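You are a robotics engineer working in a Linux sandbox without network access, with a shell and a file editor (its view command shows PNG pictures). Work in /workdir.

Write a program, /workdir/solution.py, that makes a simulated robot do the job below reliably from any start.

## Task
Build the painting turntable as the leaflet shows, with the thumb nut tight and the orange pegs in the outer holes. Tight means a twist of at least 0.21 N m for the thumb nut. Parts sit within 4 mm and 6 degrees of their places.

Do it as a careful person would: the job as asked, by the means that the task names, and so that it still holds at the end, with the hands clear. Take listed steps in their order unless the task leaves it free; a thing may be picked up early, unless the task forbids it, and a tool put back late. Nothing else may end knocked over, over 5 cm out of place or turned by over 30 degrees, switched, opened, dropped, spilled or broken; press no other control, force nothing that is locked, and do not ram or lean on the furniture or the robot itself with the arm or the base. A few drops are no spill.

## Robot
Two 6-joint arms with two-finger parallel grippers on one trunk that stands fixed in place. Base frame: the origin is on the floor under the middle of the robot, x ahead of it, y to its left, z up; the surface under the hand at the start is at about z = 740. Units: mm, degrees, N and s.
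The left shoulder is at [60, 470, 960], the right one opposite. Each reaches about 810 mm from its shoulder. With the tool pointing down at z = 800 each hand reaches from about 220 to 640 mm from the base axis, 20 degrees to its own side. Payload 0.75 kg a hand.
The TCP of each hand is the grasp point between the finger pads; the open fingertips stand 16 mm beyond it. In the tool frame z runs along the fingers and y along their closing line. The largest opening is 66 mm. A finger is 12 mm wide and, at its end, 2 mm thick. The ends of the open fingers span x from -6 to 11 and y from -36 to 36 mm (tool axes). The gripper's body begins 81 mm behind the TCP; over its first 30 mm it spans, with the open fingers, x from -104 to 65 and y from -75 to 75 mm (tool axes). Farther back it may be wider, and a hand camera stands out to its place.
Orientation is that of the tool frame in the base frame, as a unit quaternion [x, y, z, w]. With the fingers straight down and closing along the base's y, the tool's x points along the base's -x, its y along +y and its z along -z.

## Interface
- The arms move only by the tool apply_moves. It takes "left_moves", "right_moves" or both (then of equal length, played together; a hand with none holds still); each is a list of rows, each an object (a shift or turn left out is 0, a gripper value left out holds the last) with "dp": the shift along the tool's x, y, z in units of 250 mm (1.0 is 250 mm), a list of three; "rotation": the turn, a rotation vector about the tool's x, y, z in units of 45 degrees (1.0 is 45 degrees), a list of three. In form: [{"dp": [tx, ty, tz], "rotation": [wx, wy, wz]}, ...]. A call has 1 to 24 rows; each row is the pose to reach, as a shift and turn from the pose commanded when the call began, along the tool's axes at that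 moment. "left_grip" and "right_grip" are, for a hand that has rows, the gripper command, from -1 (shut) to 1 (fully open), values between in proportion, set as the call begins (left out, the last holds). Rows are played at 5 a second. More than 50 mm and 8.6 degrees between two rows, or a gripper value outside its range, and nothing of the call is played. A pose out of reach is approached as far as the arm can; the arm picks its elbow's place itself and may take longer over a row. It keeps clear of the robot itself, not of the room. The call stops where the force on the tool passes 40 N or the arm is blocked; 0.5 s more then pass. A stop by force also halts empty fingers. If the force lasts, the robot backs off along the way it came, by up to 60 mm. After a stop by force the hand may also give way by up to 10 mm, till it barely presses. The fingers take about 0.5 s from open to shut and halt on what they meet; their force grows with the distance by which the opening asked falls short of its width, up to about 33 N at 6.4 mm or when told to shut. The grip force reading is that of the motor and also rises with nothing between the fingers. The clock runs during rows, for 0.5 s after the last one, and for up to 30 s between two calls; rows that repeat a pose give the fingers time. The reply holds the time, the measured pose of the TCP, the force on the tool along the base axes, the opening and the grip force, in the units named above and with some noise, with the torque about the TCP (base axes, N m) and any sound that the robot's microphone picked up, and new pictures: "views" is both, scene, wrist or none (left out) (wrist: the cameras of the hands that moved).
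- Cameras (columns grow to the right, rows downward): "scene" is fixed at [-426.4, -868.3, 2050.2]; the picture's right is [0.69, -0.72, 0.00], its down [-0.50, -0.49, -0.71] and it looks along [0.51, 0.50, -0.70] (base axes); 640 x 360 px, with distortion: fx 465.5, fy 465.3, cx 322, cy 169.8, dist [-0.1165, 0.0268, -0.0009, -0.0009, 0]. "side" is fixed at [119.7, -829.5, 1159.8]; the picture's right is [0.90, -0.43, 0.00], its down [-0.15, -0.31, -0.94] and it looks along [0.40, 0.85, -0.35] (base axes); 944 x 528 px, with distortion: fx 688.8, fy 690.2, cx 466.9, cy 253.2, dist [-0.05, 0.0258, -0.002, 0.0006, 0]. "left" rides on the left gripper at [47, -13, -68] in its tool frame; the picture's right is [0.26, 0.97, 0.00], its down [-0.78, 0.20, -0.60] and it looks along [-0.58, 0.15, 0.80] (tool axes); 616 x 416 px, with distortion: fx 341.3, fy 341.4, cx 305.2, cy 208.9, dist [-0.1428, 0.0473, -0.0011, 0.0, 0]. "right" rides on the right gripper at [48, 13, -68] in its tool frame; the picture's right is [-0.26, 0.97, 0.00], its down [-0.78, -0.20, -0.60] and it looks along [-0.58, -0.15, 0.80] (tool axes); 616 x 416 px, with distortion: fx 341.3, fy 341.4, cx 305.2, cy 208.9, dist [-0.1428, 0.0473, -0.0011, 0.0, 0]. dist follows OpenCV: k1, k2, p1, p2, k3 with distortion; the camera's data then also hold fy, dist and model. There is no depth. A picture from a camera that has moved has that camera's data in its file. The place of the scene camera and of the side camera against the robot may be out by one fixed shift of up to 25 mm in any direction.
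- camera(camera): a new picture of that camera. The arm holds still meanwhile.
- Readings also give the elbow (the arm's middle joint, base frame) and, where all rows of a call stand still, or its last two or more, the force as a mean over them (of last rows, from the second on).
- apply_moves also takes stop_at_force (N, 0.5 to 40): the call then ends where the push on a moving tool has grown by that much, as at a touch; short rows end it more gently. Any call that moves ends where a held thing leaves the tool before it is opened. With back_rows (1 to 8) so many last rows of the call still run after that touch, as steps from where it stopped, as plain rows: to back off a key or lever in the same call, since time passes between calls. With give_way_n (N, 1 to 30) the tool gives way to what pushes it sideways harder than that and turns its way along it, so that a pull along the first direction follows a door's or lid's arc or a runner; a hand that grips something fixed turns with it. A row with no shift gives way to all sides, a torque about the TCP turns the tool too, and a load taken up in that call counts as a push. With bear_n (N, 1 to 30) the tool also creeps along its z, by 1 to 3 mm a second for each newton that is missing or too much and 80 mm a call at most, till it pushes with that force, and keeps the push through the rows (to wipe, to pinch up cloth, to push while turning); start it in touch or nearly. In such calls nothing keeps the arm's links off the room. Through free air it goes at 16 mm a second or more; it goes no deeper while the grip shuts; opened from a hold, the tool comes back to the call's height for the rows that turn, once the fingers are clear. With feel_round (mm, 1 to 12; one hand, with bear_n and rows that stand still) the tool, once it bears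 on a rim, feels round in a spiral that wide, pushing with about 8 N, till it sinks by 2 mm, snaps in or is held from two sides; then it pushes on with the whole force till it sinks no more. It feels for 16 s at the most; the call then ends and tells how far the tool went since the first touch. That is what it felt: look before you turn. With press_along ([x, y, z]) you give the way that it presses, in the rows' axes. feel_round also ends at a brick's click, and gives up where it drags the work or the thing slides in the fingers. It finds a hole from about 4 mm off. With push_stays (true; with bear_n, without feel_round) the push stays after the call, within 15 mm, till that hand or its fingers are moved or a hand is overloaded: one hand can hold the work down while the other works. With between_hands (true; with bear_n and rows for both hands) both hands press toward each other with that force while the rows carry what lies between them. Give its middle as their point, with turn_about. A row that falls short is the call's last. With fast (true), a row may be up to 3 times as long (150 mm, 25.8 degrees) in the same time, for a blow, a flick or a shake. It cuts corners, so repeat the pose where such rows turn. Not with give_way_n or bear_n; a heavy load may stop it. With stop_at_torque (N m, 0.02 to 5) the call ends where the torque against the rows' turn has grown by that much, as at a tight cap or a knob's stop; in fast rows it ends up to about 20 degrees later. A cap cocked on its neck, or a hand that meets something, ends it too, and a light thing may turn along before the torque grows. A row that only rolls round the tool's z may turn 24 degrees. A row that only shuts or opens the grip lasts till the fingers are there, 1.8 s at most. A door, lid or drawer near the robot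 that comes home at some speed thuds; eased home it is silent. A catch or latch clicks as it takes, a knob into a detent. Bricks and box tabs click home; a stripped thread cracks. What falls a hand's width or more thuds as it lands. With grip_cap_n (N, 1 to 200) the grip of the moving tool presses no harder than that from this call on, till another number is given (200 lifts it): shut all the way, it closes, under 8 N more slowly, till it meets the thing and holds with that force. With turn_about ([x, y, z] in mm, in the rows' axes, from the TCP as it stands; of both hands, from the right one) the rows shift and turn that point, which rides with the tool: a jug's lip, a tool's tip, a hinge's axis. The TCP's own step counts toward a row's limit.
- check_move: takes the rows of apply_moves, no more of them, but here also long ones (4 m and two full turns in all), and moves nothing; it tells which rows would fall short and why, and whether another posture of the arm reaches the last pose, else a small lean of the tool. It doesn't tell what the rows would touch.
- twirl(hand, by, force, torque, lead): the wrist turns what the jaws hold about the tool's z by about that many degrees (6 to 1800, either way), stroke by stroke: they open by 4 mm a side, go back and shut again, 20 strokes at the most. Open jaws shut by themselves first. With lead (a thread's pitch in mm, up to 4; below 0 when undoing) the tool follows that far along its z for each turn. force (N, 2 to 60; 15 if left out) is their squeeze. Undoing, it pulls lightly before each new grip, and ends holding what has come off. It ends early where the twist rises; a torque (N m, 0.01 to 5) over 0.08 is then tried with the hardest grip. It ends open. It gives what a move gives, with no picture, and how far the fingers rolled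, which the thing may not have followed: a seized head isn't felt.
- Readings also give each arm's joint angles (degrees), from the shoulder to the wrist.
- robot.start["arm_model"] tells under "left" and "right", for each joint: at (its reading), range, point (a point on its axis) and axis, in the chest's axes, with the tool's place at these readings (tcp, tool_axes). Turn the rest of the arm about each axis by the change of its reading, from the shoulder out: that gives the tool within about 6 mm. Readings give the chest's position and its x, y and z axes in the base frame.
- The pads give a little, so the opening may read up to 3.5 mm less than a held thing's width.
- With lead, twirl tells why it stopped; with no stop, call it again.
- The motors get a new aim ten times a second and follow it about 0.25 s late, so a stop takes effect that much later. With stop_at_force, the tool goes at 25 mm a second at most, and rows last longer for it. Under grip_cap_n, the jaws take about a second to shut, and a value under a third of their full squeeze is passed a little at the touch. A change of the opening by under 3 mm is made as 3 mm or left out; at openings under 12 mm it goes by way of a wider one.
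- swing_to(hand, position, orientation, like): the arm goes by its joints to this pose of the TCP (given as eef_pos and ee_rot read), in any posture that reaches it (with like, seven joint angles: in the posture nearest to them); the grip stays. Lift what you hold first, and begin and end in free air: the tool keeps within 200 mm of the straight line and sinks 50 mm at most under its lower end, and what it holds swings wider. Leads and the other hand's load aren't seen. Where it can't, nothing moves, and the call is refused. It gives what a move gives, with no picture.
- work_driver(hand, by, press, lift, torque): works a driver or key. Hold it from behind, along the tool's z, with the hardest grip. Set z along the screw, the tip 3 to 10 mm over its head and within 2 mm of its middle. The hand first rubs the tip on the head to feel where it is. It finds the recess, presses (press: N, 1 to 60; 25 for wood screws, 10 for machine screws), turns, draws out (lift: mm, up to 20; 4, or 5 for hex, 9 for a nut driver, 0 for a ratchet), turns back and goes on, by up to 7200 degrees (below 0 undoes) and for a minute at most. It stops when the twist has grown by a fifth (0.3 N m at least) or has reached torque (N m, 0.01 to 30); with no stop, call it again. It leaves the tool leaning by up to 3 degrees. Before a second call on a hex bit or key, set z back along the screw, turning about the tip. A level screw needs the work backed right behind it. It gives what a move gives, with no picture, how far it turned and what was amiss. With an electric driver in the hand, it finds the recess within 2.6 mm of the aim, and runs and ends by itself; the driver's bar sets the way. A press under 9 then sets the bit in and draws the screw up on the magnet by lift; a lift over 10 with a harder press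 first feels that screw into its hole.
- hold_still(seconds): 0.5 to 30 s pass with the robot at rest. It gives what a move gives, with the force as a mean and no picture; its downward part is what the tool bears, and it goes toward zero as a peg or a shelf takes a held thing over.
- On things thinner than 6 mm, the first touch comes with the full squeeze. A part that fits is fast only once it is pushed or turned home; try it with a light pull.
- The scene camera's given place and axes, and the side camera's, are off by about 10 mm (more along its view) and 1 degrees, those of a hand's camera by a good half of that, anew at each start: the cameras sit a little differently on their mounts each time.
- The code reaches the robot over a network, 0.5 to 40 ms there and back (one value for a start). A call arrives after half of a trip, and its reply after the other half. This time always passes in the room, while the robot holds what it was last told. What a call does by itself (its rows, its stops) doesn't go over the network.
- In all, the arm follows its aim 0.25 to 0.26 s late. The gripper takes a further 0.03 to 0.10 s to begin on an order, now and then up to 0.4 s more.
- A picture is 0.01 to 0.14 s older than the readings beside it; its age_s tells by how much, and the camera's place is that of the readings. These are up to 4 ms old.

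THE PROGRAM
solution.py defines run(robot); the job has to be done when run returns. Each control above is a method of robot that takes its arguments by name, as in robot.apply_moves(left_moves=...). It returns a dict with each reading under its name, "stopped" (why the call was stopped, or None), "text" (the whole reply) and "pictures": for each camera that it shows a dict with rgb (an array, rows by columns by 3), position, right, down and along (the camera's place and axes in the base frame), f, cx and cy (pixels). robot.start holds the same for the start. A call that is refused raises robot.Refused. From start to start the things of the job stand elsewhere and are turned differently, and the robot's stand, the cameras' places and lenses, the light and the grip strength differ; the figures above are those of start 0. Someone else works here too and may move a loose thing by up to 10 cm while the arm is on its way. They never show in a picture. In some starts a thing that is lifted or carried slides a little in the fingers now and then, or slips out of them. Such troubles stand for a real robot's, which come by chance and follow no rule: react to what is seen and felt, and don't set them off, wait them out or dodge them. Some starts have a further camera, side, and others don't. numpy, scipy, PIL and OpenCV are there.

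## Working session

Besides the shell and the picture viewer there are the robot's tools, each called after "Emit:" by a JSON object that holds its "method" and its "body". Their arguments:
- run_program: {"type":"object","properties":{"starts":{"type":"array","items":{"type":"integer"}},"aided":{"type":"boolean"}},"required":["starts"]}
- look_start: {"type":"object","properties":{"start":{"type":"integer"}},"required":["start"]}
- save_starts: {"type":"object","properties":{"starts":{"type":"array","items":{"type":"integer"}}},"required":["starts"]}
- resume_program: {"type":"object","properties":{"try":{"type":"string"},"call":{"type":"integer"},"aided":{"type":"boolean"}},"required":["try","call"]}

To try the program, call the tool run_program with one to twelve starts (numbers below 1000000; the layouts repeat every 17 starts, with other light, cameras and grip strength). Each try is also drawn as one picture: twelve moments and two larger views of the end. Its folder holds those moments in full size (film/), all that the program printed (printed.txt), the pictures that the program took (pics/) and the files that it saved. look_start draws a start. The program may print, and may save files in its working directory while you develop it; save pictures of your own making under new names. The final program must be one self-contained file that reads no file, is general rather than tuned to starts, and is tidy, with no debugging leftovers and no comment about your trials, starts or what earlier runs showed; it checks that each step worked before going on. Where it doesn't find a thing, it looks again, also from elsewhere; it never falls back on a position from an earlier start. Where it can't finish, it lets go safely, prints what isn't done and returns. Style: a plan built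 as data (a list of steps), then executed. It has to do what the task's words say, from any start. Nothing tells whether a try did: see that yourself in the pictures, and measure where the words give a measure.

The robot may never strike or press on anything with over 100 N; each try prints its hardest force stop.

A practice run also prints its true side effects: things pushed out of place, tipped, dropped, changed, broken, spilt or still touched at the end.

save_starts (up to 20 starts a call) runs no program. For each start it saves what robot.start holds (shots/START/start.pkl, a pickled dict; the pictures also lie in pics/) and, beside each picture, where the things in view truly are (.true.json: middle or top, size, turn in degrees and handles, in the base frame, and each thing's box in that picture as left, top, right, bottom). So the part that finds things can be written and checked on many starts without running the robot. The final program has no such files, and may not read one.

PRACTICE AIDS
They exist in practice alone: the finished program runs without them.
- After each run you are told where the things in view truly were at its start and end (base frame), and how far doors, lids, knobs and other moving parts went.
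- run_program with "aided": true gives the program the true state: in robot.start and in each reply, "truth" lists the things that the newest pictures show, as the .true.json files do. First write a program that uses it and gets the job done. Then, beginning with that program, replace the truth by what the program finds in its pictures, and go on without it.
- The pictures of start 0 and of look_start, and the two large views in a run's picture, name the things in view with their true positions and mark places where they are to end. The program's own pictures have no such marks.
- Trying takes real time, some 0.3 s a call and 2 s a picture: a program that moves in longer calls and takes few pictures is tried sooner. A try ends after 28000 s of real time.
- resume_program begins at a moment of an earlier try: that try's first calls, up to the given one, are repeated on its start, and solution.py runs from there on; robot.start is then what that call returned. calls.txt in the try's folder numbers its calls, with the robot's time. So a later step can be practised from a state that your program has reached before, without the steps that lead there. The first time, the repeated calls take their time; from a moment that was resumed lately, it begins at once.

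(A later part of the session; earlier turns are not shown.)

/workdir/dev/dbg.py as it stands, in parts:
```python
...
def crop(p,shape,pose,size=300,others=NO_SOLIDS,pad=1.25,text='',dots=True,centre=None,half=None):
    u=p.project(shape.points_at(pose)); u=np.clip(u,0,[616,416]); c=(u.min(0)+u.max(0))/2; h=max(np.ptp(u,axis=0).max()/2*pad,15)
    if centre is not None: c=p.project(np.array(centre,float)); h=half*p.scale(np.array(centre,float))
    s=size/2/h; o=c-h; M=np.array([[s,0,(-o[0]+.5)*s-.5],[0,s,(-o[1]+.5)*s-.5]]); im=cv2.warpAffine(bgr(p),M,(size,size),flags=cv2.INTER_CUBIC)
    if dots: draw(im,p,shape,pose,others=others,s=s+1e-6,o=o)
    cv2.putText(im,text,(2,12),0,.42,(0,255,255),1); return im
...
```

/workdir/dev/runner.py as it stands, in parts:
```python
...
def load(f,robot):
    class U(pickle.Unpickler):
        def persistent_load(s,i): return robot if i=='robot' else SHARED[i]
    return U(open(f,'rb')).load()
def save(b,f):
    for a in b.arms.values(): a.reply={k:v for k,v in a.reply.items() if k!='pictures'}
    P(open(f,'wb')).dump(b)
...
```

View /workdir/tmp/m139.png

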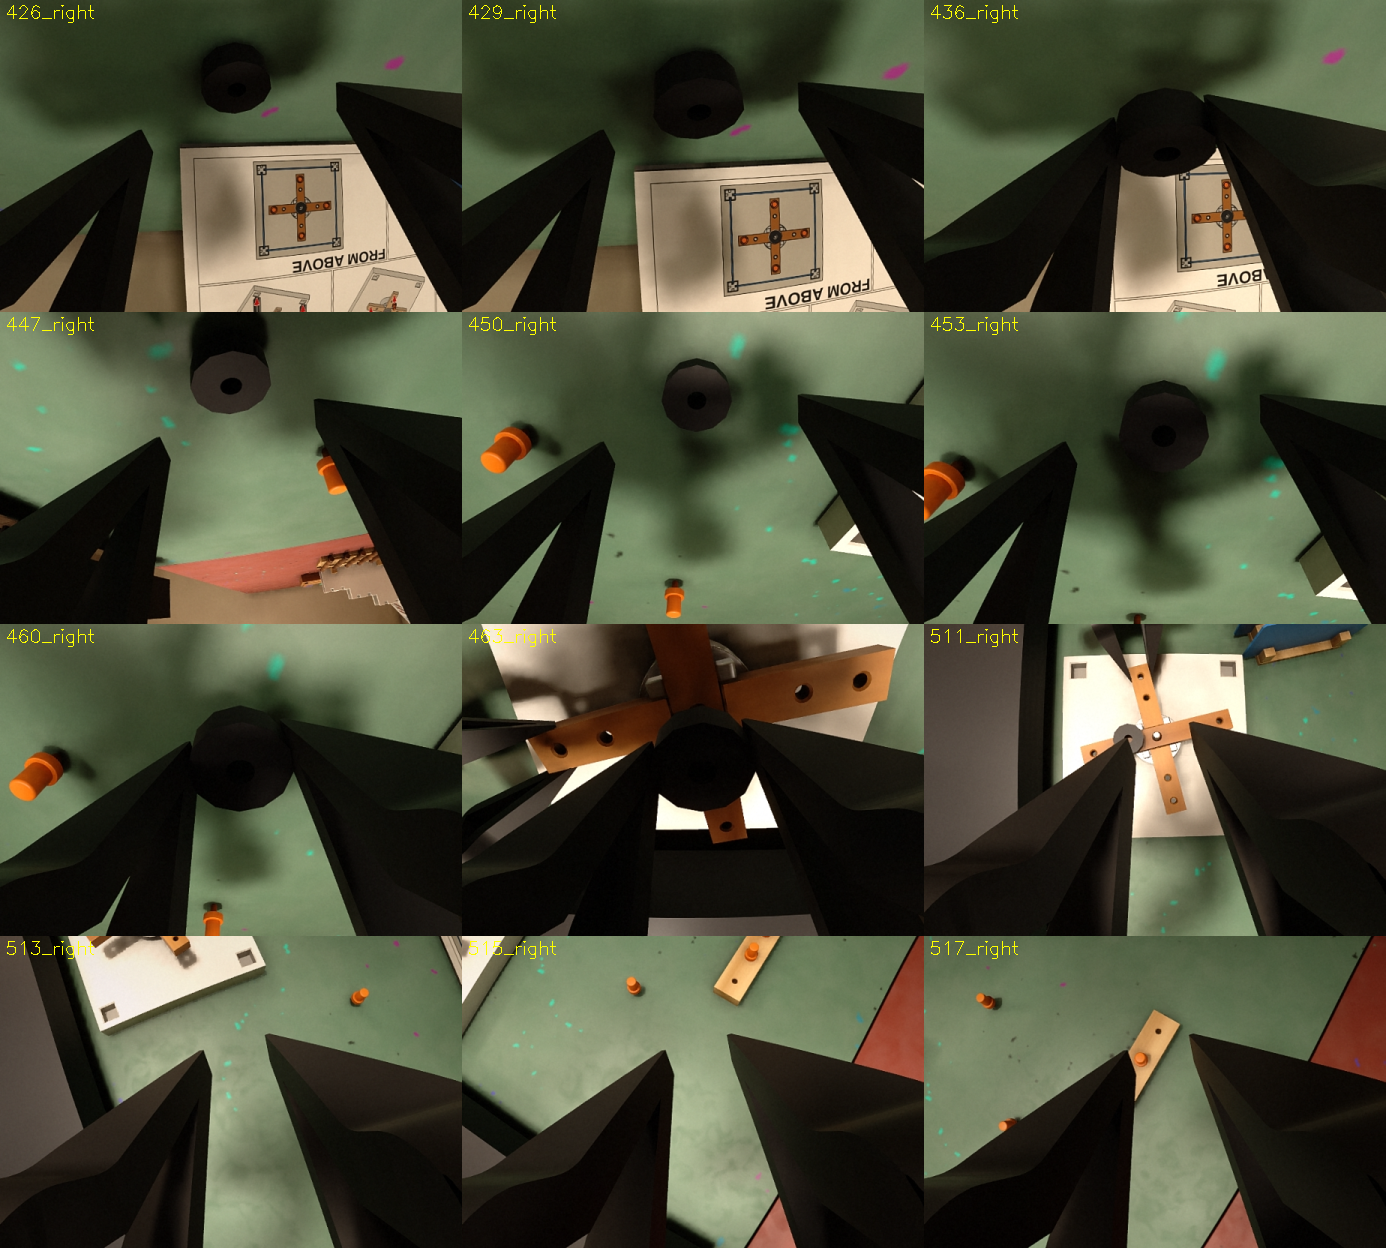

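```bash
cd /workdir && python3 - <<'E'
from PIL import Image
im=Image.open('runs/071_start139/film/08_839s.png'); print(im.size)
w,h=im.size
a=im.crop((int(w*.42),int(h*.3),int(w*.72),int(h*.75))).resize((900,760),Image.LANCZOS); a.save('tmp/f139.png')
E
python3 - <<'E'
import json,glob,numpy as np
for n in (460,463,511):
    j=json.load(open('/workdir/runs/071_start139/pics/%d_right.json'%n)); print(n,{k:j[k] for k in j if k in('position','along','age_s','time_s')})
E
sed -n 100,325p solution.py; sed -n 360,412p runs/071_start139/calls.txt | tr '\n' ';' | sed 's/ s apply_moves//g'
```

```text
(640, 400)
460 {'position': [322.5, -230.1, 866.4], 'along': [0.5943, 0.2085, -0.7768], 'age_s': 0.106}
463 {'position': [364.5, 24.5, 935.1], 'along': [-0.5552, -0.0245, -0.8314], 'age_s': 0.112}
511 {'position': [311.1, -35.2, 1106.2], 'along': [0.0844, 0.0195, -0.9963], 'age_s': 0.088}

def between(start, end, share):
    """The pose that lies this share of the straight way from start to end."""
    return start @ motion(step_of(inv(start) @ end) * share)


def spread(half, step):
    """Values from -half to half, through 0, about a step apart."""
    count = int(np.ceil(half / step - 1e-9))
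    return np.linspace(-half, half, 2 * count + 1)


DOWN = turn('y', 180)


# ---------------------------------------------------------------- the arms

UPPER_ARM = np.array([59.55, 0.0, 300.0])
FOREARM, HAND = 300.0, 199.75
JOINT_LOW = np.array([-170.0, -95.0, 29.0, -162.0, 8.0, -169.0])
JOINT_HIGH = np.array([170.0, 68.6, 168.0, 162.0, 120.0, 169.0])
SLACK = np.array([1.0, 0.2, 1.0, 1.0, 1.0, 1.0])
STIFFNESS = np.array([0.75, 4.6, 4.0, 0.25, 1.5, 0.15])    # N m per degree
FRICTION = np.array([0.12, 0.7, 0.25, 0.05, 0.1, 0.1])    # degrees that a joint trails
SAG = np.array([0.0, 0.2, 0.0, 0.0, 0.0, 0.0])
RUN_UP = np.array([0.5, 1.6, 1.0, 0.8, 0.8, 0.8])
TIP = np.array([3.2, 0.0, 16.0])
WIDEST = 66.0


class Arm:
    """One arm: its kinematics, its calibration and its moves.

    Joint angles are kept as the motors read them; poses are true ones, that is
    with the calibrated offsets of the joints and of the arm's footing applied.
    """

    def __init__(self, robot, side):
        self.robot, self.side = robot, side
        start = robot.start
        self.shoulder = np.add(start['chest position'], start['arm_model'][side]['point'][1])
        self.sign = 1 if side == 'left' else -1
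        self.offsets, self.footing = np.zeros(6), np.eye(4)
        self.bias = -SAG
        self.white = np.full(3, 190.0)
        self.read(start)
        self.command, self.goal, self.heading = self.joints.copy(), self.joints.copy(), np.zeros(6)
        self.load = self.station = None
        self.free_height = TABLE
        self.mount = inv(self.chain(self.joints)[-1]) @ camera_pose(start['pictures'][side])

    def chain(self, joints):
        """The frames of the shoulder, the elbow, the wrist and the tool."""
        shoulder = shift(*self.shoulder) @ turn('z', joints[0]) @ turn('y', joints[1])
        elbow = shoulder @ shift(*UPPER_ARM) @ turn('y', joints[2])
        wrist = elbow @ shift(z=FOREARM) @ turn('z', joints[3]) @ turn('y', joints[4])
        return shoulder, elbow, wrist, wrist @ shift(z=HAND) @ turn('z', joints[5])

    def solve(self, pose):
        """The joint angles of a tool pose, elbow up; None where it is too far."""
        wrist = at(pose) - pose[:3, 2] * HAND - self.shoulder
        upper, crook = norm(UPPER_ARM), np.arctan2(UPPER_ARM[0], UPPER_ARM[2])
        cosine = (wrist @ wrist - upper ** 2 - FOREARM ** 2) / (2 * upper * FOREARM)
        if cosine > 1:
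            return None
        bend = np.arccos(cosine)
        rise = np.arctan2(norm(wrist[:2]), wrist[2])
        rise -= np.arctan2(FOREARM * np.sin(bend), upper + FOREARM * np.cos(bend))
        waist = bearing_of(wrist)
        rest = (turn('z', waist) @ turn('y', np.degrees(rise + bend))).T @ pose
        return np.array([waist, np.degrees(rise - crook), np.degrees(bend + crook),
                         bearing_of(rest[:2, 2]), lean_of(rest),
                         bearing_of([-rest[2, 0], rest[2, 1]])])

    def pose_at(self, joints):
        return self.footing @ self.chain(joints + self.offsets)[-1]

    def joints_for(self, pose, slack=0.0):
        """The motor angles of a true pose; None outside the working range."""
        joints = self.solve(inv(self.footing) @ pose)
        if joints is None:
            return None
        joints = joints - self.offsets
        inside = np.all(joints >= JOINT_LOW - slack * SLACK) and np.all(joints <= JOINT_HIGH + slack * SLACK)
        return joints if inside else None

    def at_ease(self, pose):
        """Whether a pose lies well inside the working range, with the wrist bent."""
        joints = self.joints_for(pose, slack=-2.0)
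        return joints is not None and joints[4] > 17

    @property
    def pose(self):
        return self.pose_at(self.joints)

    @property
    def hand(self):
        return hand_shape(round(self.width))

    def read(self, reply):
        pose = shift(*reply[self.side + '_eef_pos'])
        pose[:3, :3] = Rotation.from_quat(reply[self.side + '_ee_rot']).as_matrix()
        self.joints = self.solve(pose)
        self.width = reply[self.side + '_gripper_width']
        self.force = np.array(reply.get(self.side + '_mean force', reply[self.side + '_force']))
        self.reply = reply

    def play(self, commands, **options):
        """Sends joint commands as rows of tool poses."""
        for first in range(0, len(commands), 24):
            part = commands[first:first + 24]
            back = inv(self.chain(self.command)[-1])
            steps = [step_of(back @ self.chain(joints)[-1]) for joints in part]
            rows = [{'dp': list(s[:3] / 250), 'rotation': list(s[3:] / 45)} for s in steps]
            self.read(self.robot.apply_moves(**{self.side + '_moves': rows}, **options))
            self.command = part[-1]
            if self.reply['stopped'] or any('out of reach' in key for key in self.reply):
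                self.command = self.joints - self.yielding(self.force)
                raise Trouble('the %s arm was stopped' % self.side)

    def rows_to(self, start, end, pace):
        """Joint commands from start to end, no more than pace mm apart."""
        for count in itertools.count(1):
            rows = np.linspace(start, end, count + 1)
            poses = [self.chain(joints)[-1] for joints in rows]
            steps = np.array([step_of(inv(a) @ b) for a, b in zip(poses, poses[1:])])
            if (norm(steps[:, :3], axis=1).max() <= pace
                    and norm(steps[:, 3:], axis=1).max() <= min(8.0, pace / 4)):
                return list(rows[1:])

    def aim(self, goal, noticed):
        """The command for a goal: it leads each joint by what that joint trails."""
        self.heading = np.where(np.abs(goal - self.goal) > noticed, np.sign(goal - self.goal), self.heading)
        self.goal = goal
        return goal + self.bias + self.heading * FRICTION

    def follow(self, waypoints, paces):
        rows = [self.command]
        for joints, pace in zip(waypoints, paces):
            rows += self.rows_to(rows[-1], self.aim(joints, 0.25), pace)
            rows.append(rows[-1])
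        self.play(rows[1:])
        likely = self.joints - SAG + self.heading * FRICTION
        if norm(at(self.pose_at(likely)) - at(self.pose_at(self.command))) > 9:    # the robot has eased its aim
            self.command, self.bias = likely, -SAG

    def needed(self, pose):
        joints = self.joints_for(pose, slack=1.5)
        if joints is None:
            raise Trouble('a place is out of the reach of the %s arm' % self.side)
        return joints

    def yielding(self, force):
        """How far the commands must lead the soft joints to push with this force."""
        levers = [(at(self.pose_at(self.joints + 0.1 * nudge)) - at(self.pose)) / np.radians(0.1)
                  for nudge in np.eye(6)]
        return np.array(levers) @ force / 1000 / STIFFNESS

    def learn(self, share):
        """From now on, makes up a share of what the joints miss their goal by."""
        self.bias = self.bias + share * (self.goal - self.joints)

    def steer(self, pose, learn=0.0, force=(0, 0, 0), pace=6.0):
        """A short straight move, with a push on top."""
        command = self.aim(self.needed(pose), 0.05) + self.yielding(force)
        self.play(self.rows_to(self.command, command, pace), give_way_n=30)
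        self.learn(learn)

    def peck(self, pose, clear=0.0, learn=0.0):
        """Comes straight down on a pose, after a run-up that is done clear mm above it.

        The joints stick and slip on small corrections, but trail alike after like moves.
        """
        heights = np.linspace(clear + 10, 0, int(np.ceil(clear / 5)) + 3)
        path = [self.needed(lifted(pose, height)) for height in heights]
        self.goal, self.heading = path[-1], np.where(path[-1] - path[-2] < -0.015, -1.0, 1.0)
        back = 0.4 * (path[0] - path[1]) - self.heading * RUN_UP
        rows = [joints + self.bias + self.heading * FRICTION
                for joints in [path[0] + back] * 2 + [path[0] + back / 2] + path]
        self.play(self.rows_to(self.command, rows[0], 12.0) + rows[1:], give_way_n=30)
        self.learn(learn)

    def dip(self, pose):
        """Steers to a pose as the beginning of a move straight down."""
        self.goal = self.needed(lifted(pose, 10))
        self.steer(pose)

    def sink(self, pose, heights):
        """Goes straight on through these heights above a pose, with no new aim."""
        path = np.array([self.needed(lifted(pose, height)) for height in heights])
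        self.play(list(self.command + path[1:] - path[0]), give_way_n=30)
        self.goal = path[-1]

    def roll(self, angle):
        """Turns the wrist alone; returns the twist that it then meets, in N m."""
        self.play(self.rows_to(self.command, self.command + angle * np.eye(6)[5], 32.0), give_way_n=30)
        self.goal[5] = self.joints[5]
        return (self.reply[self.side + '_ft_torque'][2] + STIFFNESS[5] * (self.command - self.joints)[5]) / 2

    def relax(self):
        """Stops pushing."""
        self.goal, self.heading = self.joints.copy(), np.zeros(6)
        self.steer(self.pose, pace=8.0)

    def miss(self, pose, point=TIP):
        return put(self.pose, point) - put(pose, point)

    def settle(self, pose, within=0.6, point=TIP):
        """Pecks until a point that rides with the tool comes down near enough its place."""
        for number, learn in enumerate([0.9, 0.6, 0.5] + [0.35] * 7):
            self.peck(pose, learn=learn)
            if number and norm(self.miss(pose, point) * (1, 1, 0.25), axis=-1).max() < within + max(0, number - 3) / 8:
                break

    def grip(self, width):
        self.play([self.command] * 3, **{self.side + '_grip': float(np.clip(2 * width / WIDEST - 1, -1, 1))})

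    def look(self):
        self.play([self.command], views='wrist')
        return Picture(self)


# ---------------------------------------------------------------- shapes

MOST_FACES = 18
FAR = 30.0
360 673.2;361 674.6;362 675.9;363 677.0;364 678.2;365 678.9;366 680.4;367 684.0;368 684.7;369 689.3;370 690.6;371 695.9;372 697.6;373 699.5;374 702.1;375 703.4;376 718.6;377 722.5;378 723.2;379 725.3;380 727.4;381 728.1;382 729.4;383 731.7;384 733.0;385 734.3;386 735.5;387 736.8;388 737.5;389 744.4;390 745.9;391 747.6;392 749.6;393 751.7;394 753.0;395 754.1;396 755.2;397 756.5;398 757.2;399 760.2;400 764.6;401 765.3;402 767.3;403 769.4;404 770.1;405 771.6;406 773.9;407 775.2;408 776.5;409 777.8;410 778.9;411 779.6;412 787.7;
```

View /workdir/tmp/f139.png

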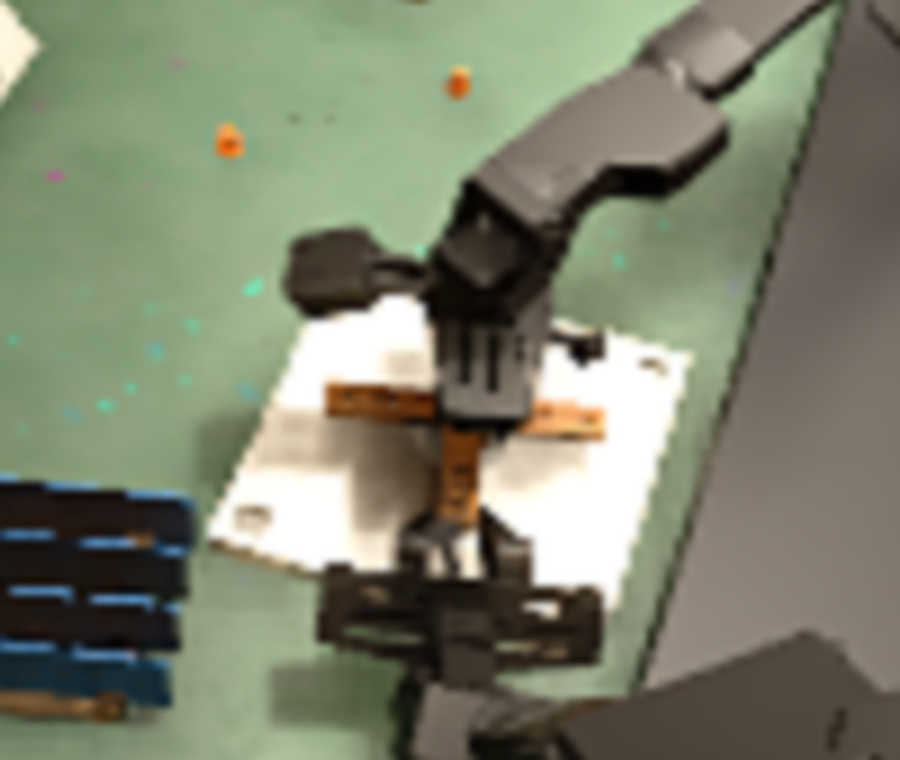

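```bash
cd /workdir && cat dev/runner.py | head -150; grep -n "log(" src/i_fitting.py | head -40; cat build.py
```

```text
import os
os.environ.setdefault('OMP_NUM_THREADS','1'); os.environ.setdefault('OPENBLAS_NUM_THREADS','1')
import sys,pickle,time,json,traceback,io
import sol
from sol import *
cv2.setNumThreads(1)
class Proxy:
    def __init__(s,robot): s.r=robot; s.start=robot.start; s.Refused=robot.Refused
    def __getattr__(s,name):
        f=getattr(s.r,name)
        def g(**k):
            sol.CALLS[0]+=1; r=f(**k)
            t=r.get('text','')
            for l in t.splitlines():
                if any(w in l.lower() for w in ('sound','heard','stopped','reach','slid','left the')): note('!!',l[:200])
            return r
        return g
SHARED={'shape:'+s.name:s for s in list(KINDS)+[BASE,LEAFLET,RACK,STAND,hand_shape(22)]}
class P(pickle.Pickler):
    def persistent_id(s,o):
        if isinstance(o,Proxy): return 'robot'
        if isinstance(o,Shape) and o.name!='hand': return 'shape:'+o.name
def load(f,robot):
    class U(pickle.Unpickler):
        def persistent_load(s,i): return robot if i=='robot' else SHARED[i]
    return U(open(f,'rb')).load()
def save(b,f):
    for a in b.arms.values(): a.reply={k:v for k,v in a.reply.items() if k!='pictures'}
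    P(open(f,'wb')).dump(b)
def run(robot):
    cfg=json.load(open('/workdir/dev/cfg.json')); robot=Proxy(robot); sol.LOG[0]=open('log.txt','w'); t0=time.time()
    first=0
    if cfg.get('state'):
        b=load(cfg['state'],robot); first,sol.CALLS[0]=map(int,os.path.basename(cfg['state'])[:-4].split('_')[1:])
        first=cfg.get('first',first)
        for a in b.arms.values(): a.__dict__.setdefault('station',None); a.__dict__.setdefault('free_height',740)
        if not hasattr(b,'slots'):
            import glob
            b.slots=[p.pose for p in load(glob.glob(os.path.dirname(cfg['state'])+'/state_2_*')[0],robot).bench.loose(PANEL)]
        for t in cfg.get('do',[]): exec(t,dict(vars(sol),b=b))
    else: b=Builder(robot)
    if cfg.get('script'):
        exec(open(cfg['script']).read(),dict(vars(sol),b=b,robot=robot,save=save)); return
    sol.TRIES=cfg.get('tries',sol.TRIES)
    for i in range(first,min(len(PLAN),cfg.get('last',99))):
        note('=== step',i,PLAN[i][0],'wall %.0f cpu %.0f'%(time.time()-t0,time.process_time()))
        try:
            if not b.carry_out(PLAN[i]): print('failed in step',i); b.stand_clear(); return
        except Exception: note(traceback.format_exc()); print('crashed in step',i,traceback.format_exc()[-400:]); return
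        save(b,'state_%d_%d.pkl'%(i+1,sol.CALLS[0]))
    if not cfg.get('last'): b.stand_clear()
    print('done wall %.0f cpu %.0f calls %d'%(time.time()-t0,time.process_time(),sol.CALLS[0]))
import glob,sys,re
src=''.join(open(f).read() for f in sorted(glob.glob('/workdir/src/[a-z]_*.py')))
open('/workdir/dev/sol.py','w').write(src+'\n\n'+open('/workdir/dev/hooks.py').read())
clean=''.join(l for l in src.splitlines(True) if not l.rstrip().endswith('# dbg'))
open('/workdir/dev/final.py','w').write(clean)
if 'final' in sys.argv: open('/workdir/solution.py','w').write(clean)
```

```bash
cd /workdir && for d in runs/0{53,56,60,62,66}_*; do f=$d/printed.txt; [ -f $f ] && echo $d $(grep -i "nut start\|pull\|rise" $f | cut -c1-110 | head -3 | tr '\n' '|'); done | head -70
```

```text
runs/053_start37
runs/053_start38
runs/053_start43
runs/053_start44
runs/053_start47
runs/053_start49
runs/053_start50
runs/053_start58
runs/056_start39
runs/056_start42
runs/056_start45
runs/056_start46
runs/056_start48
runs/056_start51
runs/056_start52
runs/056_start53
runs/056_start57
runs/060_start59
runs/060_start60
runs/060_start61
runs/060_start64
runs/060_start66
runs/060_start67
runs/060_start71
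runs/060_start74
runs/060_start75
runs/062_start71
runs/062_start75
runs/062_start88
runs/062_start89
runs/062_start90
runs/062_start91
runs/062_start92
runs/062_start94
runs/062_start95
runs/062_start96
runs/062_start98
runs/062_start99
runs/066_start105
runs/066_start106
runs/066_start107
runs/066_start108
runs/066_start109
runs/066_start111
runs/066_start112
runs/066_start115
runs/066_start116
runs/066_start117
runs/066_start118
runs/066_start126
```

```bash
cd /workdir && grep -n "dbg" src/i_fitting.py | cut -c1-260 | sed -n 1,40p; cat dev/hooks.py | head -60; cat dev/lg.sh; for d in runs/0{53,56,60,62,66}_*; do f=$d/log.txt; [ -f $f ] && echo $d $(grep -i "nut start\|pull\|rise" $f | cut -c1-150 | head -3 | tr '\n' '|'); done | head -70
```

```text
76:        note('  host', picture.arm.side, things[0].shape.name, fit, 'change', step_of(inv(pivot) @ fit.pose @ inv(host.pose) @ pivot))  # dbg
77:        snap('host ' + things[0].shape.name, picture, [(host.shape, fit.pose)], others)  # dbg
120:        note('  watch', arm.pose, worth(arm.pose), len(views))  # dbg
153:        note('  peg in?', fit, 'peg', put(inv(place), at(pose)))  # dbg
154:        snap('peg in', picture, [(shape, fit.pose), (PEG, pose)], others)  # dbg
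172:        note('  above', arm.miss(tool, feet).round(1).tolist())  # dbg
177:        note('  entered to', self.height(arm, place), 'of', seat.mouth, inv(place) @ arm.pose @ arm.load.pose, arm.force)  # dbg
190:        note('  lowered to', left, 'aim', aim, inv(place) @ arm.pose @ arm.load.pose, arm.force)  # dbg
212:        note('fitted', thing.shape.name, fit, 'off', off.round(1))  # dbg
213:        snap('fitted ' + thing.shape.name, picture, [(thing.shape, fit.pose)], others)  # dbg
252:            note('  post', fit, 'top', put(inv(self.bench.base.pose) @ fit.pose, UP * POST_HEIGHT).round(1))  # dbg
253:            snap('post', picture, [(POST, fit.pose)], others)  # dbg
297:        note('  holds', arm.width, arm.joints)  # dbg
334:            note('  nut rests', arm.miss(tool, feet))  # dbg
339:            note('  nut pulled', rise, arm.force)  # dbg
356:            note('    straddle', arm.miss(tool).round(1))  # dbg
371:            note('      . roll', angle, twists[-1], arm.width, arm.joints[5], arm.force, arm.miss(tool, UP * 16).round(1))  # dbg
373:        note('  stroke', turned, friction, np.round(twists[1:], 2), arm.width, arm.miss(tool, UP * 16).round(1))  # dbg
390:            note('  nut gap', put(inv(seated), at(pose)), _)  # dbg
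391:            snap('nut gap', picture, [(NUT, pose)], others)  # dbg
464:                note('TROUBLE', name, trouble, __import__('traceback').format_exc(limit=-4))  # dbg
import os as _os, time as _time
np.set_printoptions(suppress=True,precision=2,linewidth=200)
LOG=[None]; CALLS=[0]; SHOTS=[0]
def _fmt(x):
    if isinstance(x,Fit): return '[%s m%.2f s%.2f t%.2f]'%(_fmt(x.pose),x.match,x.seen,x.tint)
    if isinstance(x,np.ndarray) and x.shape==(4,4): return '(%.1f %.1f %.1f y%.1f l%.1f)'%(*at(x),yaw_of(x),lean_of(x))
    if isinstance(x,(float,np.floating)): return '%.2f'%x
    return str(x)
def note(*a):
    if LOG[0]: LOG[0].write('%4d '%CALLS[0]+' '.join(map(_fmt,a))+'\n'); LOG[0].flush()
def trace(arm,pose,learn,force):
    e=arm.miss(pose); r=pose[:3,:3]@step_of(inv(pose)@arm.pose)[3:]
    note('      .',arm.side[0],'z%.1f'%at(pose)[2],'e',e.round(1),'r',r.round(1),'dq',(arm.joints-arm.goal).round(2),'tr',(arm.command-arm.joints).round(1),'F',arm.force.round(0),'' if learn else 'hold',np.array(force).round(0) if np.any(force) else '')
def snap(name,p,items,others=None):
    if not LOG[0]: return
    im=cv2.resize((255*(p.rgb[...,::-1]/255.)**.7).astype('u1'),None,fx=2,fy=2,interpolation=cv2.INTER_CUBIC)
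    for (shape,pose),col in zip(items,[(0,0,255),(255,255,0),(255,0,255)]*5):
        si=Sight(p,shape,pose,NO_SOLIDS if others is None else others)
        for u in p.project(put(pose,si.edges[:,:3])):
            u=u*2+.5; cv2.circle(im,(int(u[0]*16),int(u[1]*16)),20,col,-1,cv2.LINE_AA,4)
    cv2.putText(im,'%d %s'%(CALLS[0],name),(5,25),0,.9,(0,255,255),2)
    _os.makedirs('snaps',exist_ok=True); cv2.imwrite('snaps/%04d_%s.jpg'%(CALLS[0],name.replace(' ','_')),im)
    import copy,pickle as _pk
    q=copy.copy(p); q.arm=copy.copy(p.arm); q.arm.robot=None; q.arm.reply=None; q.arm.load=None
    _pk.dump((q,[(sh.name,po) for sh,po in items],others),open('snaps/%04d_%s.pkl'%(CALLS[0],name.replace(' ','_')),'wb'))
#!/bin/bash
# usage: lg.sh rundir [from-step] [to-step]
grep -v '      \. \|travel\| lag \|^  File\|^    [a-z~^]\|^$\|  base \| drag ' /workdir/runs/$1/log.txt | sed -n "/step ${2:-[0-9]*} /,/step ${3:-99} /p" | cut -c1-${W:-190}
runs/053_start37 357 nut pulled 0.30 [-3.6 -6.5 -5.5]|
runs/053_start38 371 nut pulled 0.22 [ 1.9 0.7 -8.3]|
runs/053_start43 376 nut pulled 0.48 [ 3.3 5. -7.2]|
runs/053_start44 392 nut pulled 0.10 [ 2.2 6.5 -7.4]|
runs/053_start47 398 nut pulled 0.50 [-5.2 -9.4 -7.1]|
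runs/053_start49 388 nut pulled 2.41 [ -2.2 -4. -10.8]|
runs/053_start50 455 nut pulled 0.61 [ 4.7 8.6 -4.8]|
runs/053_start58 409 nut pulled 1.24 [ -2. -4. -10.]|
runs/056_start39 396 nut pulled 0.28 [ 6.3 10.6 -4.5]|
runs/056_start42 arm.steer(pose @ hold, force=pull + UP build.py dev pics runs shots solution.py src start0 tmp LIFT)| self.rise(arm, arm.free_height - at(arm.pose)[2])| File "/workdir/dev/sol.py", line 1516, in rise|
runs/056_start45 348 nut pulled 8.70 [ 4.9 9.2 -0.8]| 358 nut pulled 0.40 [ 2.9 3.9 -9.7]|
runs/056_start46 394 nut pulled 0.10 [ 3.9 6.1 -8.1]|
runs/056_start48 379 nut pulled 0.30 [ 2.4 4.2 -8.2]|
runs/056_start51 365 nut pulled 0.30 [ 1.5 1.7 -8. ]|
runs/056_start52 332 nut pulled 8.32 [ 1.3 1.6 -3.8]| 344 nut pulled 6.94 [ 0.2 3.4 -3.5]| 354 nut pulled 0.32 [-1. -1.1 -8.2]|
runs/056_start53 365 nut pulled 0.40 [ 0.8 1.3 -9.3]|
runs/056_start57 440 nut pulled 4.20 [ -5.3 -11. -8.5]|
runs/060_start59 398 nut pulled 0.01 [ 6.9 14.1 -4.6]|
runs/060_start60 386 nut pulled 1.09 [ 3.9 6.7 -3.9]|
runs/060_start61 409 nut pulled 0.10 [ 2.4 4.2 -8. ]|
runs/060_start64 370 nut pulled 0.11 [-1. -1.4 -8.4]|
runs/060_start66 377 nut pulled 0.29 [ 7. 14.5 -4.3]|
runs/060_start67 468 nut pulled 0.40 [ 4.9 8.4 -7.6]|
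runs/060_start71
runs/060_start74 387 nut pulled 0.67 [ 6.6 12.7 -6.4]|
runs/060_start75 423 nut pulled 0.14 [ 1.8 3.3 -8.2]|
runs/062_start71 388 nut pulled 1.83 [-2.3 -6.1 -9. ]|
runs/062_start75 397 nut pulled 0.21 [ 4.4 5.9 -7.7]|
runs/062_start88 375 nut pulled 1.84 [-5.7 -9.5 -6.3]|
runs/062_start89 405 nut pulled 1.72 [ 3.2 4.8 -6.6]|
runs/062_start90 476 nut pulled 2.42 [ 0.4 -0.3 -9.2]|
runs/062_start91 707 nut pulled 0.43 [ 1.9 3.8 -9.6]|
runs/062_start92 390 nut pulled 0.10 [4. 7. 1.8]|
runs/062_start94 474 nut pulled 0.40 [ 3.1 4.9 -7.3]|
runs/062_start95 430 nut pulled 0.00 [-2.4 -4.7 -5.6]|
runs/062_start96 373 nut pulled 1.69 [ 4. 6.7 -5.3]|
runs/062_start98 370 nut pulled 0.30 [-4. -8.3 -6. ]|
runs/062_start99 self.rise(arm, 40)| File "/workdir/dev/sol.py", line 1545, in rise| 433 nut pulled 3.10 [ 3.7 7.7 -7.5]|
runs/066_start105 384 nut pulled 0.29 [ 4.1 7. -7.5]|
runs/066_start106 418 nut pulled 0.12 [ 4.3 6.8 -6.8]|
runs/066_start107 436 nut pulled 0.10 [-3. -7.3 -5.5]|
runs/066_start108 373 nut pulled 1.76 [ 2.3 4.5 -9.2]|
runs/066_start109 393 nut pulled -0.00 [ 6. 11.5 -4.9]|
runs/066_start111 404 nut pulled 6.13 [ 2.3 3.4 -3.3]| 415 nut pulled 0.39 [ 1.6 1.2 -8.9]|
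runs/066_start112 self.rise(arm, 40)| File "/workdir/dev/sol.py", line 1554, in rise| 446 nut pulled 0.81 [-4.3 -9.9 -7.1]|
runs/066_start115
runs/066_start116 404 nut pulled 10.03 [ 5.7 13.1 -1.9]| 422 nut pulled 9.36 [ 5.4 10.8 -1.1]| 435 nut pulled 1.04 [-1.3 -4.8 -5.3]|
runs/066_start117 375 nut pulled 1.02 [-1.3 -3.1 -3.9]|
runs/066_start118 self.rise(arm, 40)| File "/workdir/dev/sol.py", line 1554, in rise| 564 nut pulled 3.24 [-5.3 -8.1 -9. ]|
runs/066_start126 433 nut pulled 0.42 [ -2.2 -4.7 -10.8]|
```

```bash
cd /workdir && cp solution.py tmp/solution_v11.py && python3 - <<'E'
from PIL import Image, ImageDraw
import glob
tiles=[]
for s in (136,137,138,140,141,142,143,144,145,146,147):
    f=sorted(glob.glob('runs/071_start%d/pics/*_right.png'%s),key=lambda p:int(p.split('/')[-1].split('_')[0]))[-1]
    im=Image.open(f).convert('RGB').resize((462,312)); ImageDraw.Draw(im).text((4,4),str(s),fill=(255,255,0)); tiles.append(im)
M=Image.new('RGB',(462*3,312*4))
for i,t in enumerate(tiles): M.paste(t,(462*(i%3),312*(i//3)))
M.save('tmp/ends.png')
E
grep -n "^STANDING\|^SEATED\|^SWINGING\|^HOPS\|^TRIES\|^HELD_YAW" solution.py; sed -n 428,445p solution.py; sed -n 505,520p solution.py; sed -n 795,886p solution.py; sed -n 1676,1712p solution.py; grep -h "nut rests\|nut pulled" runs/0{56,66}_*/log.txt | paste - - | cut -c1-140
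```

```text
1859:TRIES = 5
1860:HELD_YAW = 104.0
1861:HOPS = [(*(0.8 * np.sqrt(n) * np.array([np.cos(2.4 * n), np.sin(2.4 * n)])), 0) for n in range(10)]
1862:STANDING = [1.5, 1.5, 0.6, 0.2, 0.2, 0.4]
1863:SWINGING = [2.0, 2.0, 0.6, 0.3, 0.3, 2.0]
1864:SEATED = [1.5, 1.5, 2.0, 2.0, 2.0, 3.0]
        return put(pose, np.r_[self.skin, self.edges[:, :3]])

    def gap_to(self, points):
        """How near these points, given in its own axes, come to it; FAR at the most."""
        near = np.all((points > self.skin.min(0) - FAR) & (points < self.skin.max(0) + FAR), axis=1)
        return min(distance_to(self.solids, points[near]).min(), FAR) if near.any() else FAR


BASE_HEIGHT, SOCKETS, PIN_HEIGHT, PIN_WIDTH = 28.0, 100.0, 29.0, 9.8
BEARING_HEIGHT, HUB_BODY, HUB_HEIGHT = 9.0, 26.0, 48.0
ARM_HEIGHT, ARM_WIDTH, OUTER_HOLE = 12.0, 22.0, 72.0
PEG_PIN, PEG_COLLAR, PEG_HEIGHT = 10.0, 16.0, 33.0
NUT_HEIGHT, NUT_WIDTH = 16.0, 31.0
POST_HEIGHT = 96.0
PANEL_HALF, PANEL_HEIGHT = 94.0, 80.0
STRIP_HEIGHT = 17.0
RACK_FLOOR, SLOT_DEPTH = 8.0, 20.0

    return shape


def nut_shape():
    shape = Shape('thumb nut', 'black')
    rims = [put(turn('z', 15), ring(16.1, z, 12)) for z in (2.6, NUT_HEIGHT)]
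    shape.body(np.vstack(rims))
    shape.body(np.r_[ring(8, 0, 8), ring(8, 2.6, 8)])
    shape.drums.append((15.9, (2.6, NUT_HEIGHT), 0.5))
    for rim, weight in zip(rims, (0.7, 1.0)):
        shape.loop(rim, weight)
    shape.circle(4.2, NUT_HEIGHT, weight=0.7)
    shape.paint(ring(11, NUT_HEIGHT, 14), ring(15.6, 9, 12))
    return shape


        return np.linalg.eigvalsh((rows.T * self.weights) @ rows)[0]


@dataclass
class Fit:
    pose: np.ndarray
    match: float          # the share of the visible edges that were found where expected
    seen: float           # the share of the edges that the best picture could show
    tint: float           # how well the spots have the shape's colour
    certainty: np.ndarray  # the information matrix of a step in the pivot's axes

    def good(self, match=0.5, seen=0.2, tint=0.4):
        return self.match >= match and self.seen >= seen and self.tint >= tint

    def sure(self, seen):
        """Enough for a thing that is expected there; shade may hide its edges, and glare its colour."""
        return any(self.good(match, seen, tint) for match, tint in ((0.35, 0.7), (0.45, 0.25), (0.6, 0.0)))


def grid(**halves):
    """Steps on a grid; each named axis has its half range and spacing."""
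    axes = [spread(*halves[name]) if name in halves else [0.0]
            for name in ('x', 'y', 'z', 'rx', 'ry', 'rz')]
    return np.array(list(itertools.product(*axes)))


def seek(shape, poses, pictures, steps, fineness, others=NO_SOLIDS, pivot=None):
    """The best of the poses, each tried with all the small steps, and its score."""
    best = -np.inf, poses[0]
    for pose in poses:
        frame = shift(*at(pose)) if pivot is None else pivot
        lines, spots, weight, count = np.zeros(len(steps)), np.zeros(len(steps)), 15.0, 3.0
        for picture in pictures:
            sight = Sight(picture, shape, pose, others)
            if len(sight.edges) < 5:
                continue
            blur = 2.0 ** np.clip(round(np.log2(0.6 * fineness * picture.scale(at(pose)))), 0, 3)
            pixels, normals, slopes = sight.trace_edges(pose, frame)
            wanted = np.c_[normals[:, 0] ** 2 - normals[:, 1] ** 2, 2 * normals.prod(1)]
            grain = sample(picture.grain(blur), pixels + np.tensordot(steps, slopes, (1, 2)))
            lines += np.minimum((grain * wanted).sum(2), 0.8) @ sight.weights
            weight += sight.weights.sum()
            if len(sight.spots):
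                pixels, slopes = sight.trace(sight.spots, pose, frame)
                spots += sample(picture.colour(shape.colour),
                                pixels + np.tensordot(steps, slopes, (1, 2))).sum(1)
                count += len(pixels)
        scores = lines / weight + 0.5 * spots / count
        if scores.max() > best[0]:
            best = scores.max(), frame @ motion(steps[scores.argmax()]) @ inv(frame) @ pose
    return best[1], best[0]


def refine(views, pose, doubt, others=NO_SOLIDS, pivot=None, reach=2.0, expected=None):
    """Draws a pose onto the edges in the views, which are pairs of picture and shape.

    doubt is how far the pose, or the expected one, may be out along and about the
    pivot's axes; reach is how far, in mm, the edges are first looked for.
    """
    pivot = shift(*at(pose)) if pivot is None else pivot
    start = pose if expected is None else expected
    prior, step = np.diag(1 / np.square(doubt)), step_of(inv(pivot) @ pose @ inv(start) @ pivot)
    for share in (1.0, 0.7, 0.5, 0.3, 0.0, 0.0):
        if share in (1.0, 0.3):
            sights = [Sight(picture, shape, pose, others) for picture, shape in views]
            sights = [sight for sight in sights if len(sight.edges) >= 5]
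        if not sights:
            return Fit(start, 0.0, 0.0, 0.0, np.zeros((6, 6)))
        found = []
        for sight in sights:
            pixels, normals, slopes = sight.trace_edges(pose, pivot)
            span = round(max(2.0, share * reach * sight.picture.scale(at(pivot))))
            offsets, there = sight.picture.edge_near(pixels, normals, span)
            found.append(np.c_[np.einsum('ni,nij->nj', normals, slopes), offsets,
                               there * sight.weights, np.full(len(pixels), 0.4 * span)])
        rows, offsets, weights, width = np.split(np.vstack(found), [6, 7, 8], 1)
        change = np.zeros(6)
        for _ in range(4):
            misses = offsets - rows @ change[:, None]
            weighted = rows * weights / (1 + (misses / width) ** 2) ** 2
            certainty = weighted.T @ rows
            change = np.linalg.solve(certainty + prior, weighted.T @ offsets[:, 0] - prior @ step)
        step += change
        pose = pivot @ motion(step) @ inv(pivot) @ start
    tints = [sample(s.picture.colour(s.shape.colour), s.picture.project(put(pose, s.spots))[None])[0]
             for s in sights if len(s.spots)]
    return Fit(pose, weights[np.abs(misses) < 1.2].sum() / sum(s.weights.sum() for s in sights),
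               max(s.weights.sum() / s.whole for s in sights),
               np.concatenate(tints).mean() if tints else 1.0, certainty)


# ---------------------------------------------------------------- calibration
    def see_work(self, picture, half, seen=0.25):
        """Measures where the base stands, within half mm of its last place."""
        base, standing = self.bench.base, self.bench.standing()
        frame, others = joined(standing), self.bench.solids(*standing)
        poses = [shift(x, y) @ frame.pose @ turn('z', yaw) for yaw in spread(10 + half / 8, 10)
                 for x, y in itertools.product(spread(half - 10, 34), repeat=2)]
        pose, _ = seek(frame.shape, poses, [picture], grid(x=(18, 3), y=(18, 3), rz=(5, 1.3)), 3.0, others)
        fit = refine([(picture, frame.shape)], pose, [4, 4, 1, 0.01, 0.01, 2], others, reach=4.0)
        if fit.good(0.6, seen):
            self.bench.move_base(level(fit.pose, at(base.pose)[2]))
        return fit.good(0.6, seen)

    def see_cross(self, picture, swing, others, offset=np.eye(4)):
        """Measures how the hub is turned, with all that it carries."""
        cross, axis = joined(self.bench.turning()), offset @ self.bench.base.pose
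        cross.pose = offset @ cross.pose
        turned = [axis @ turn('z', angle) @ inv(axis) @ cross.pose for angle in spread(swing, 4)]
        pose, _ = seek(cross.shape, turned, [picture], grid(rz=(2, 0.7), x=(2, 1), y=(2, 1)), 1.0, others, axis)
        fit = refine([(picture, cross.shape)], pose, [1, 1, 1, 0.3, 0.3, 3], others, axis, 1.5)
        if fit.good(0.5, 0.05):
            self.bench.spin(wrap(yaw_of(fit.pose) - yaw_of(cross.pose)))
        return fit.good(0.5, 0.05)

    def look_at_work(self, arm):
        """Measures where the base stands and how the hub is turned."""
        turning = self.bench.turning()
        arm.grip(WIDEST)
        for distance, half in ((230, 10), (350, 110)):
            for view in self.views_of(arm, put(self.bench.base.pose, UP * 30), distance):
                picture = self.look_from(arm, view)
                if self.see_work(picture, half):
                    if not turning or self.see_cross(picture, 44, self.bench.solids(*turning)):
                        return
        raise Trouble('the base and what it carries are not seen')

    # -- moving the base

 394   nut rests [-1.2   0.36  7.87]	 396   nut pulled 0.28 [ 6.3 10.6 -4.5]
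 346   nut rests [0.88 0.55 9.7 ]	 348   nut pulled 8.70 [ 4.9  9.2 -0.8]
 356   nut rests [-0.69  0.22  7.39]	 358   nut pulled 0.40 [ 2.9  3.9 -9.7]
 392   nut rests [-0.84  0.47  7.48]	 394   nut pulled 0.10 [ 3.9  6.1 -8.1]
 377   nut rests [0.45 0.82 9.58]	 379   nut pulled 0.30 [ 2.4  4.2 -8.2]
 363   nut rests [-1.16  0.74  7.71]	 365   nut pulled 0.30 [ 1.5  1.7 -8. ]
 330   nut rests [ 0.61  0.93 10.33]	 332   nut pulled 8.32 [ 1.3  1.6 -3.8]
 342   nut rests [0.33 1.29 9.77]	 344   nut pulled 6.94 [ 0.2  3.4 -3.5]
 352   nut rests [-1.37  1.11  7.27]	 354   nut pulled 0.32 [-1.  -1.1 -8.2]
 363   nut rests [-1.09  0.82  7.41]	 365   nut pulled 0.40 [ 0.8  1.3 -9.3]
 438   nut rests [0.3  0.57 9.34]	 440   nut pulled 4.20 [ -5.3 -11.   -8.5]
 382   nut rests [-0.76  0.53  7.58]	 384   nut pulled 0.29 [ 4.1  7.  -7.5]
 416   nut rests [-1.09  0.29  7.85]	 418   nut pulled 0.12 [ 4.3  6.8 -6.8]
 434   nut rests [-1.44  0.43  7.56]	 436   nut pulled 0.10 [-3.  -7.3 -5.5]
 371   nut rests [-1.17  0.25  7.51]	 373   nut pulled 1.76 [ 2.3  4.5 -9.2]
 391   nut rests [-0.59  0.34  8.39]	 393   nut pulled -0.00 [ 6.  11.5 -4.9]
 402   nut rests [0.63 1.3  9.62]	 404   nut pulled 6.13 [ 2.3  3.4 -3.3]
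 413   nut rests [-0.86 -0.06  6.94]	 415   nut pulled 0.39 [ 1.6  1.2 -8.9]
 444   nut rests [-1.17  0.42  7.4 ]	 446   nut pulled 0.81 [-4.3 -9.9 -7.1]
 402   nut rests [0.99 1.07 9.81]	 404   nut pulled 10.03 [ 5.7 13.1 -1.9]
 420   nut rests [-0.04  1.27 10.06]	 422   nut pulled 9.36 [ 5.4 10.8 -1.1]
 433   nut rests [-1.3   1.31  6.74]	 435   nut pulled 1.04 [-1.3 -4.8 -5.3]
 373   nut rests [0.39 0.44 9.82]	 375   nut pulled 1.02 [-1.3 -3.1 -3.9]
 562   nut rests [-0.68  0.48  8.18]	 564   nut pulled 3.24 [-5.3 -8.1 -9. ]
 431   nut rests [0.54 0.95 9.91]	 433   nut pulled 0.42 [ -2.2  -4.7 -10.8]
```

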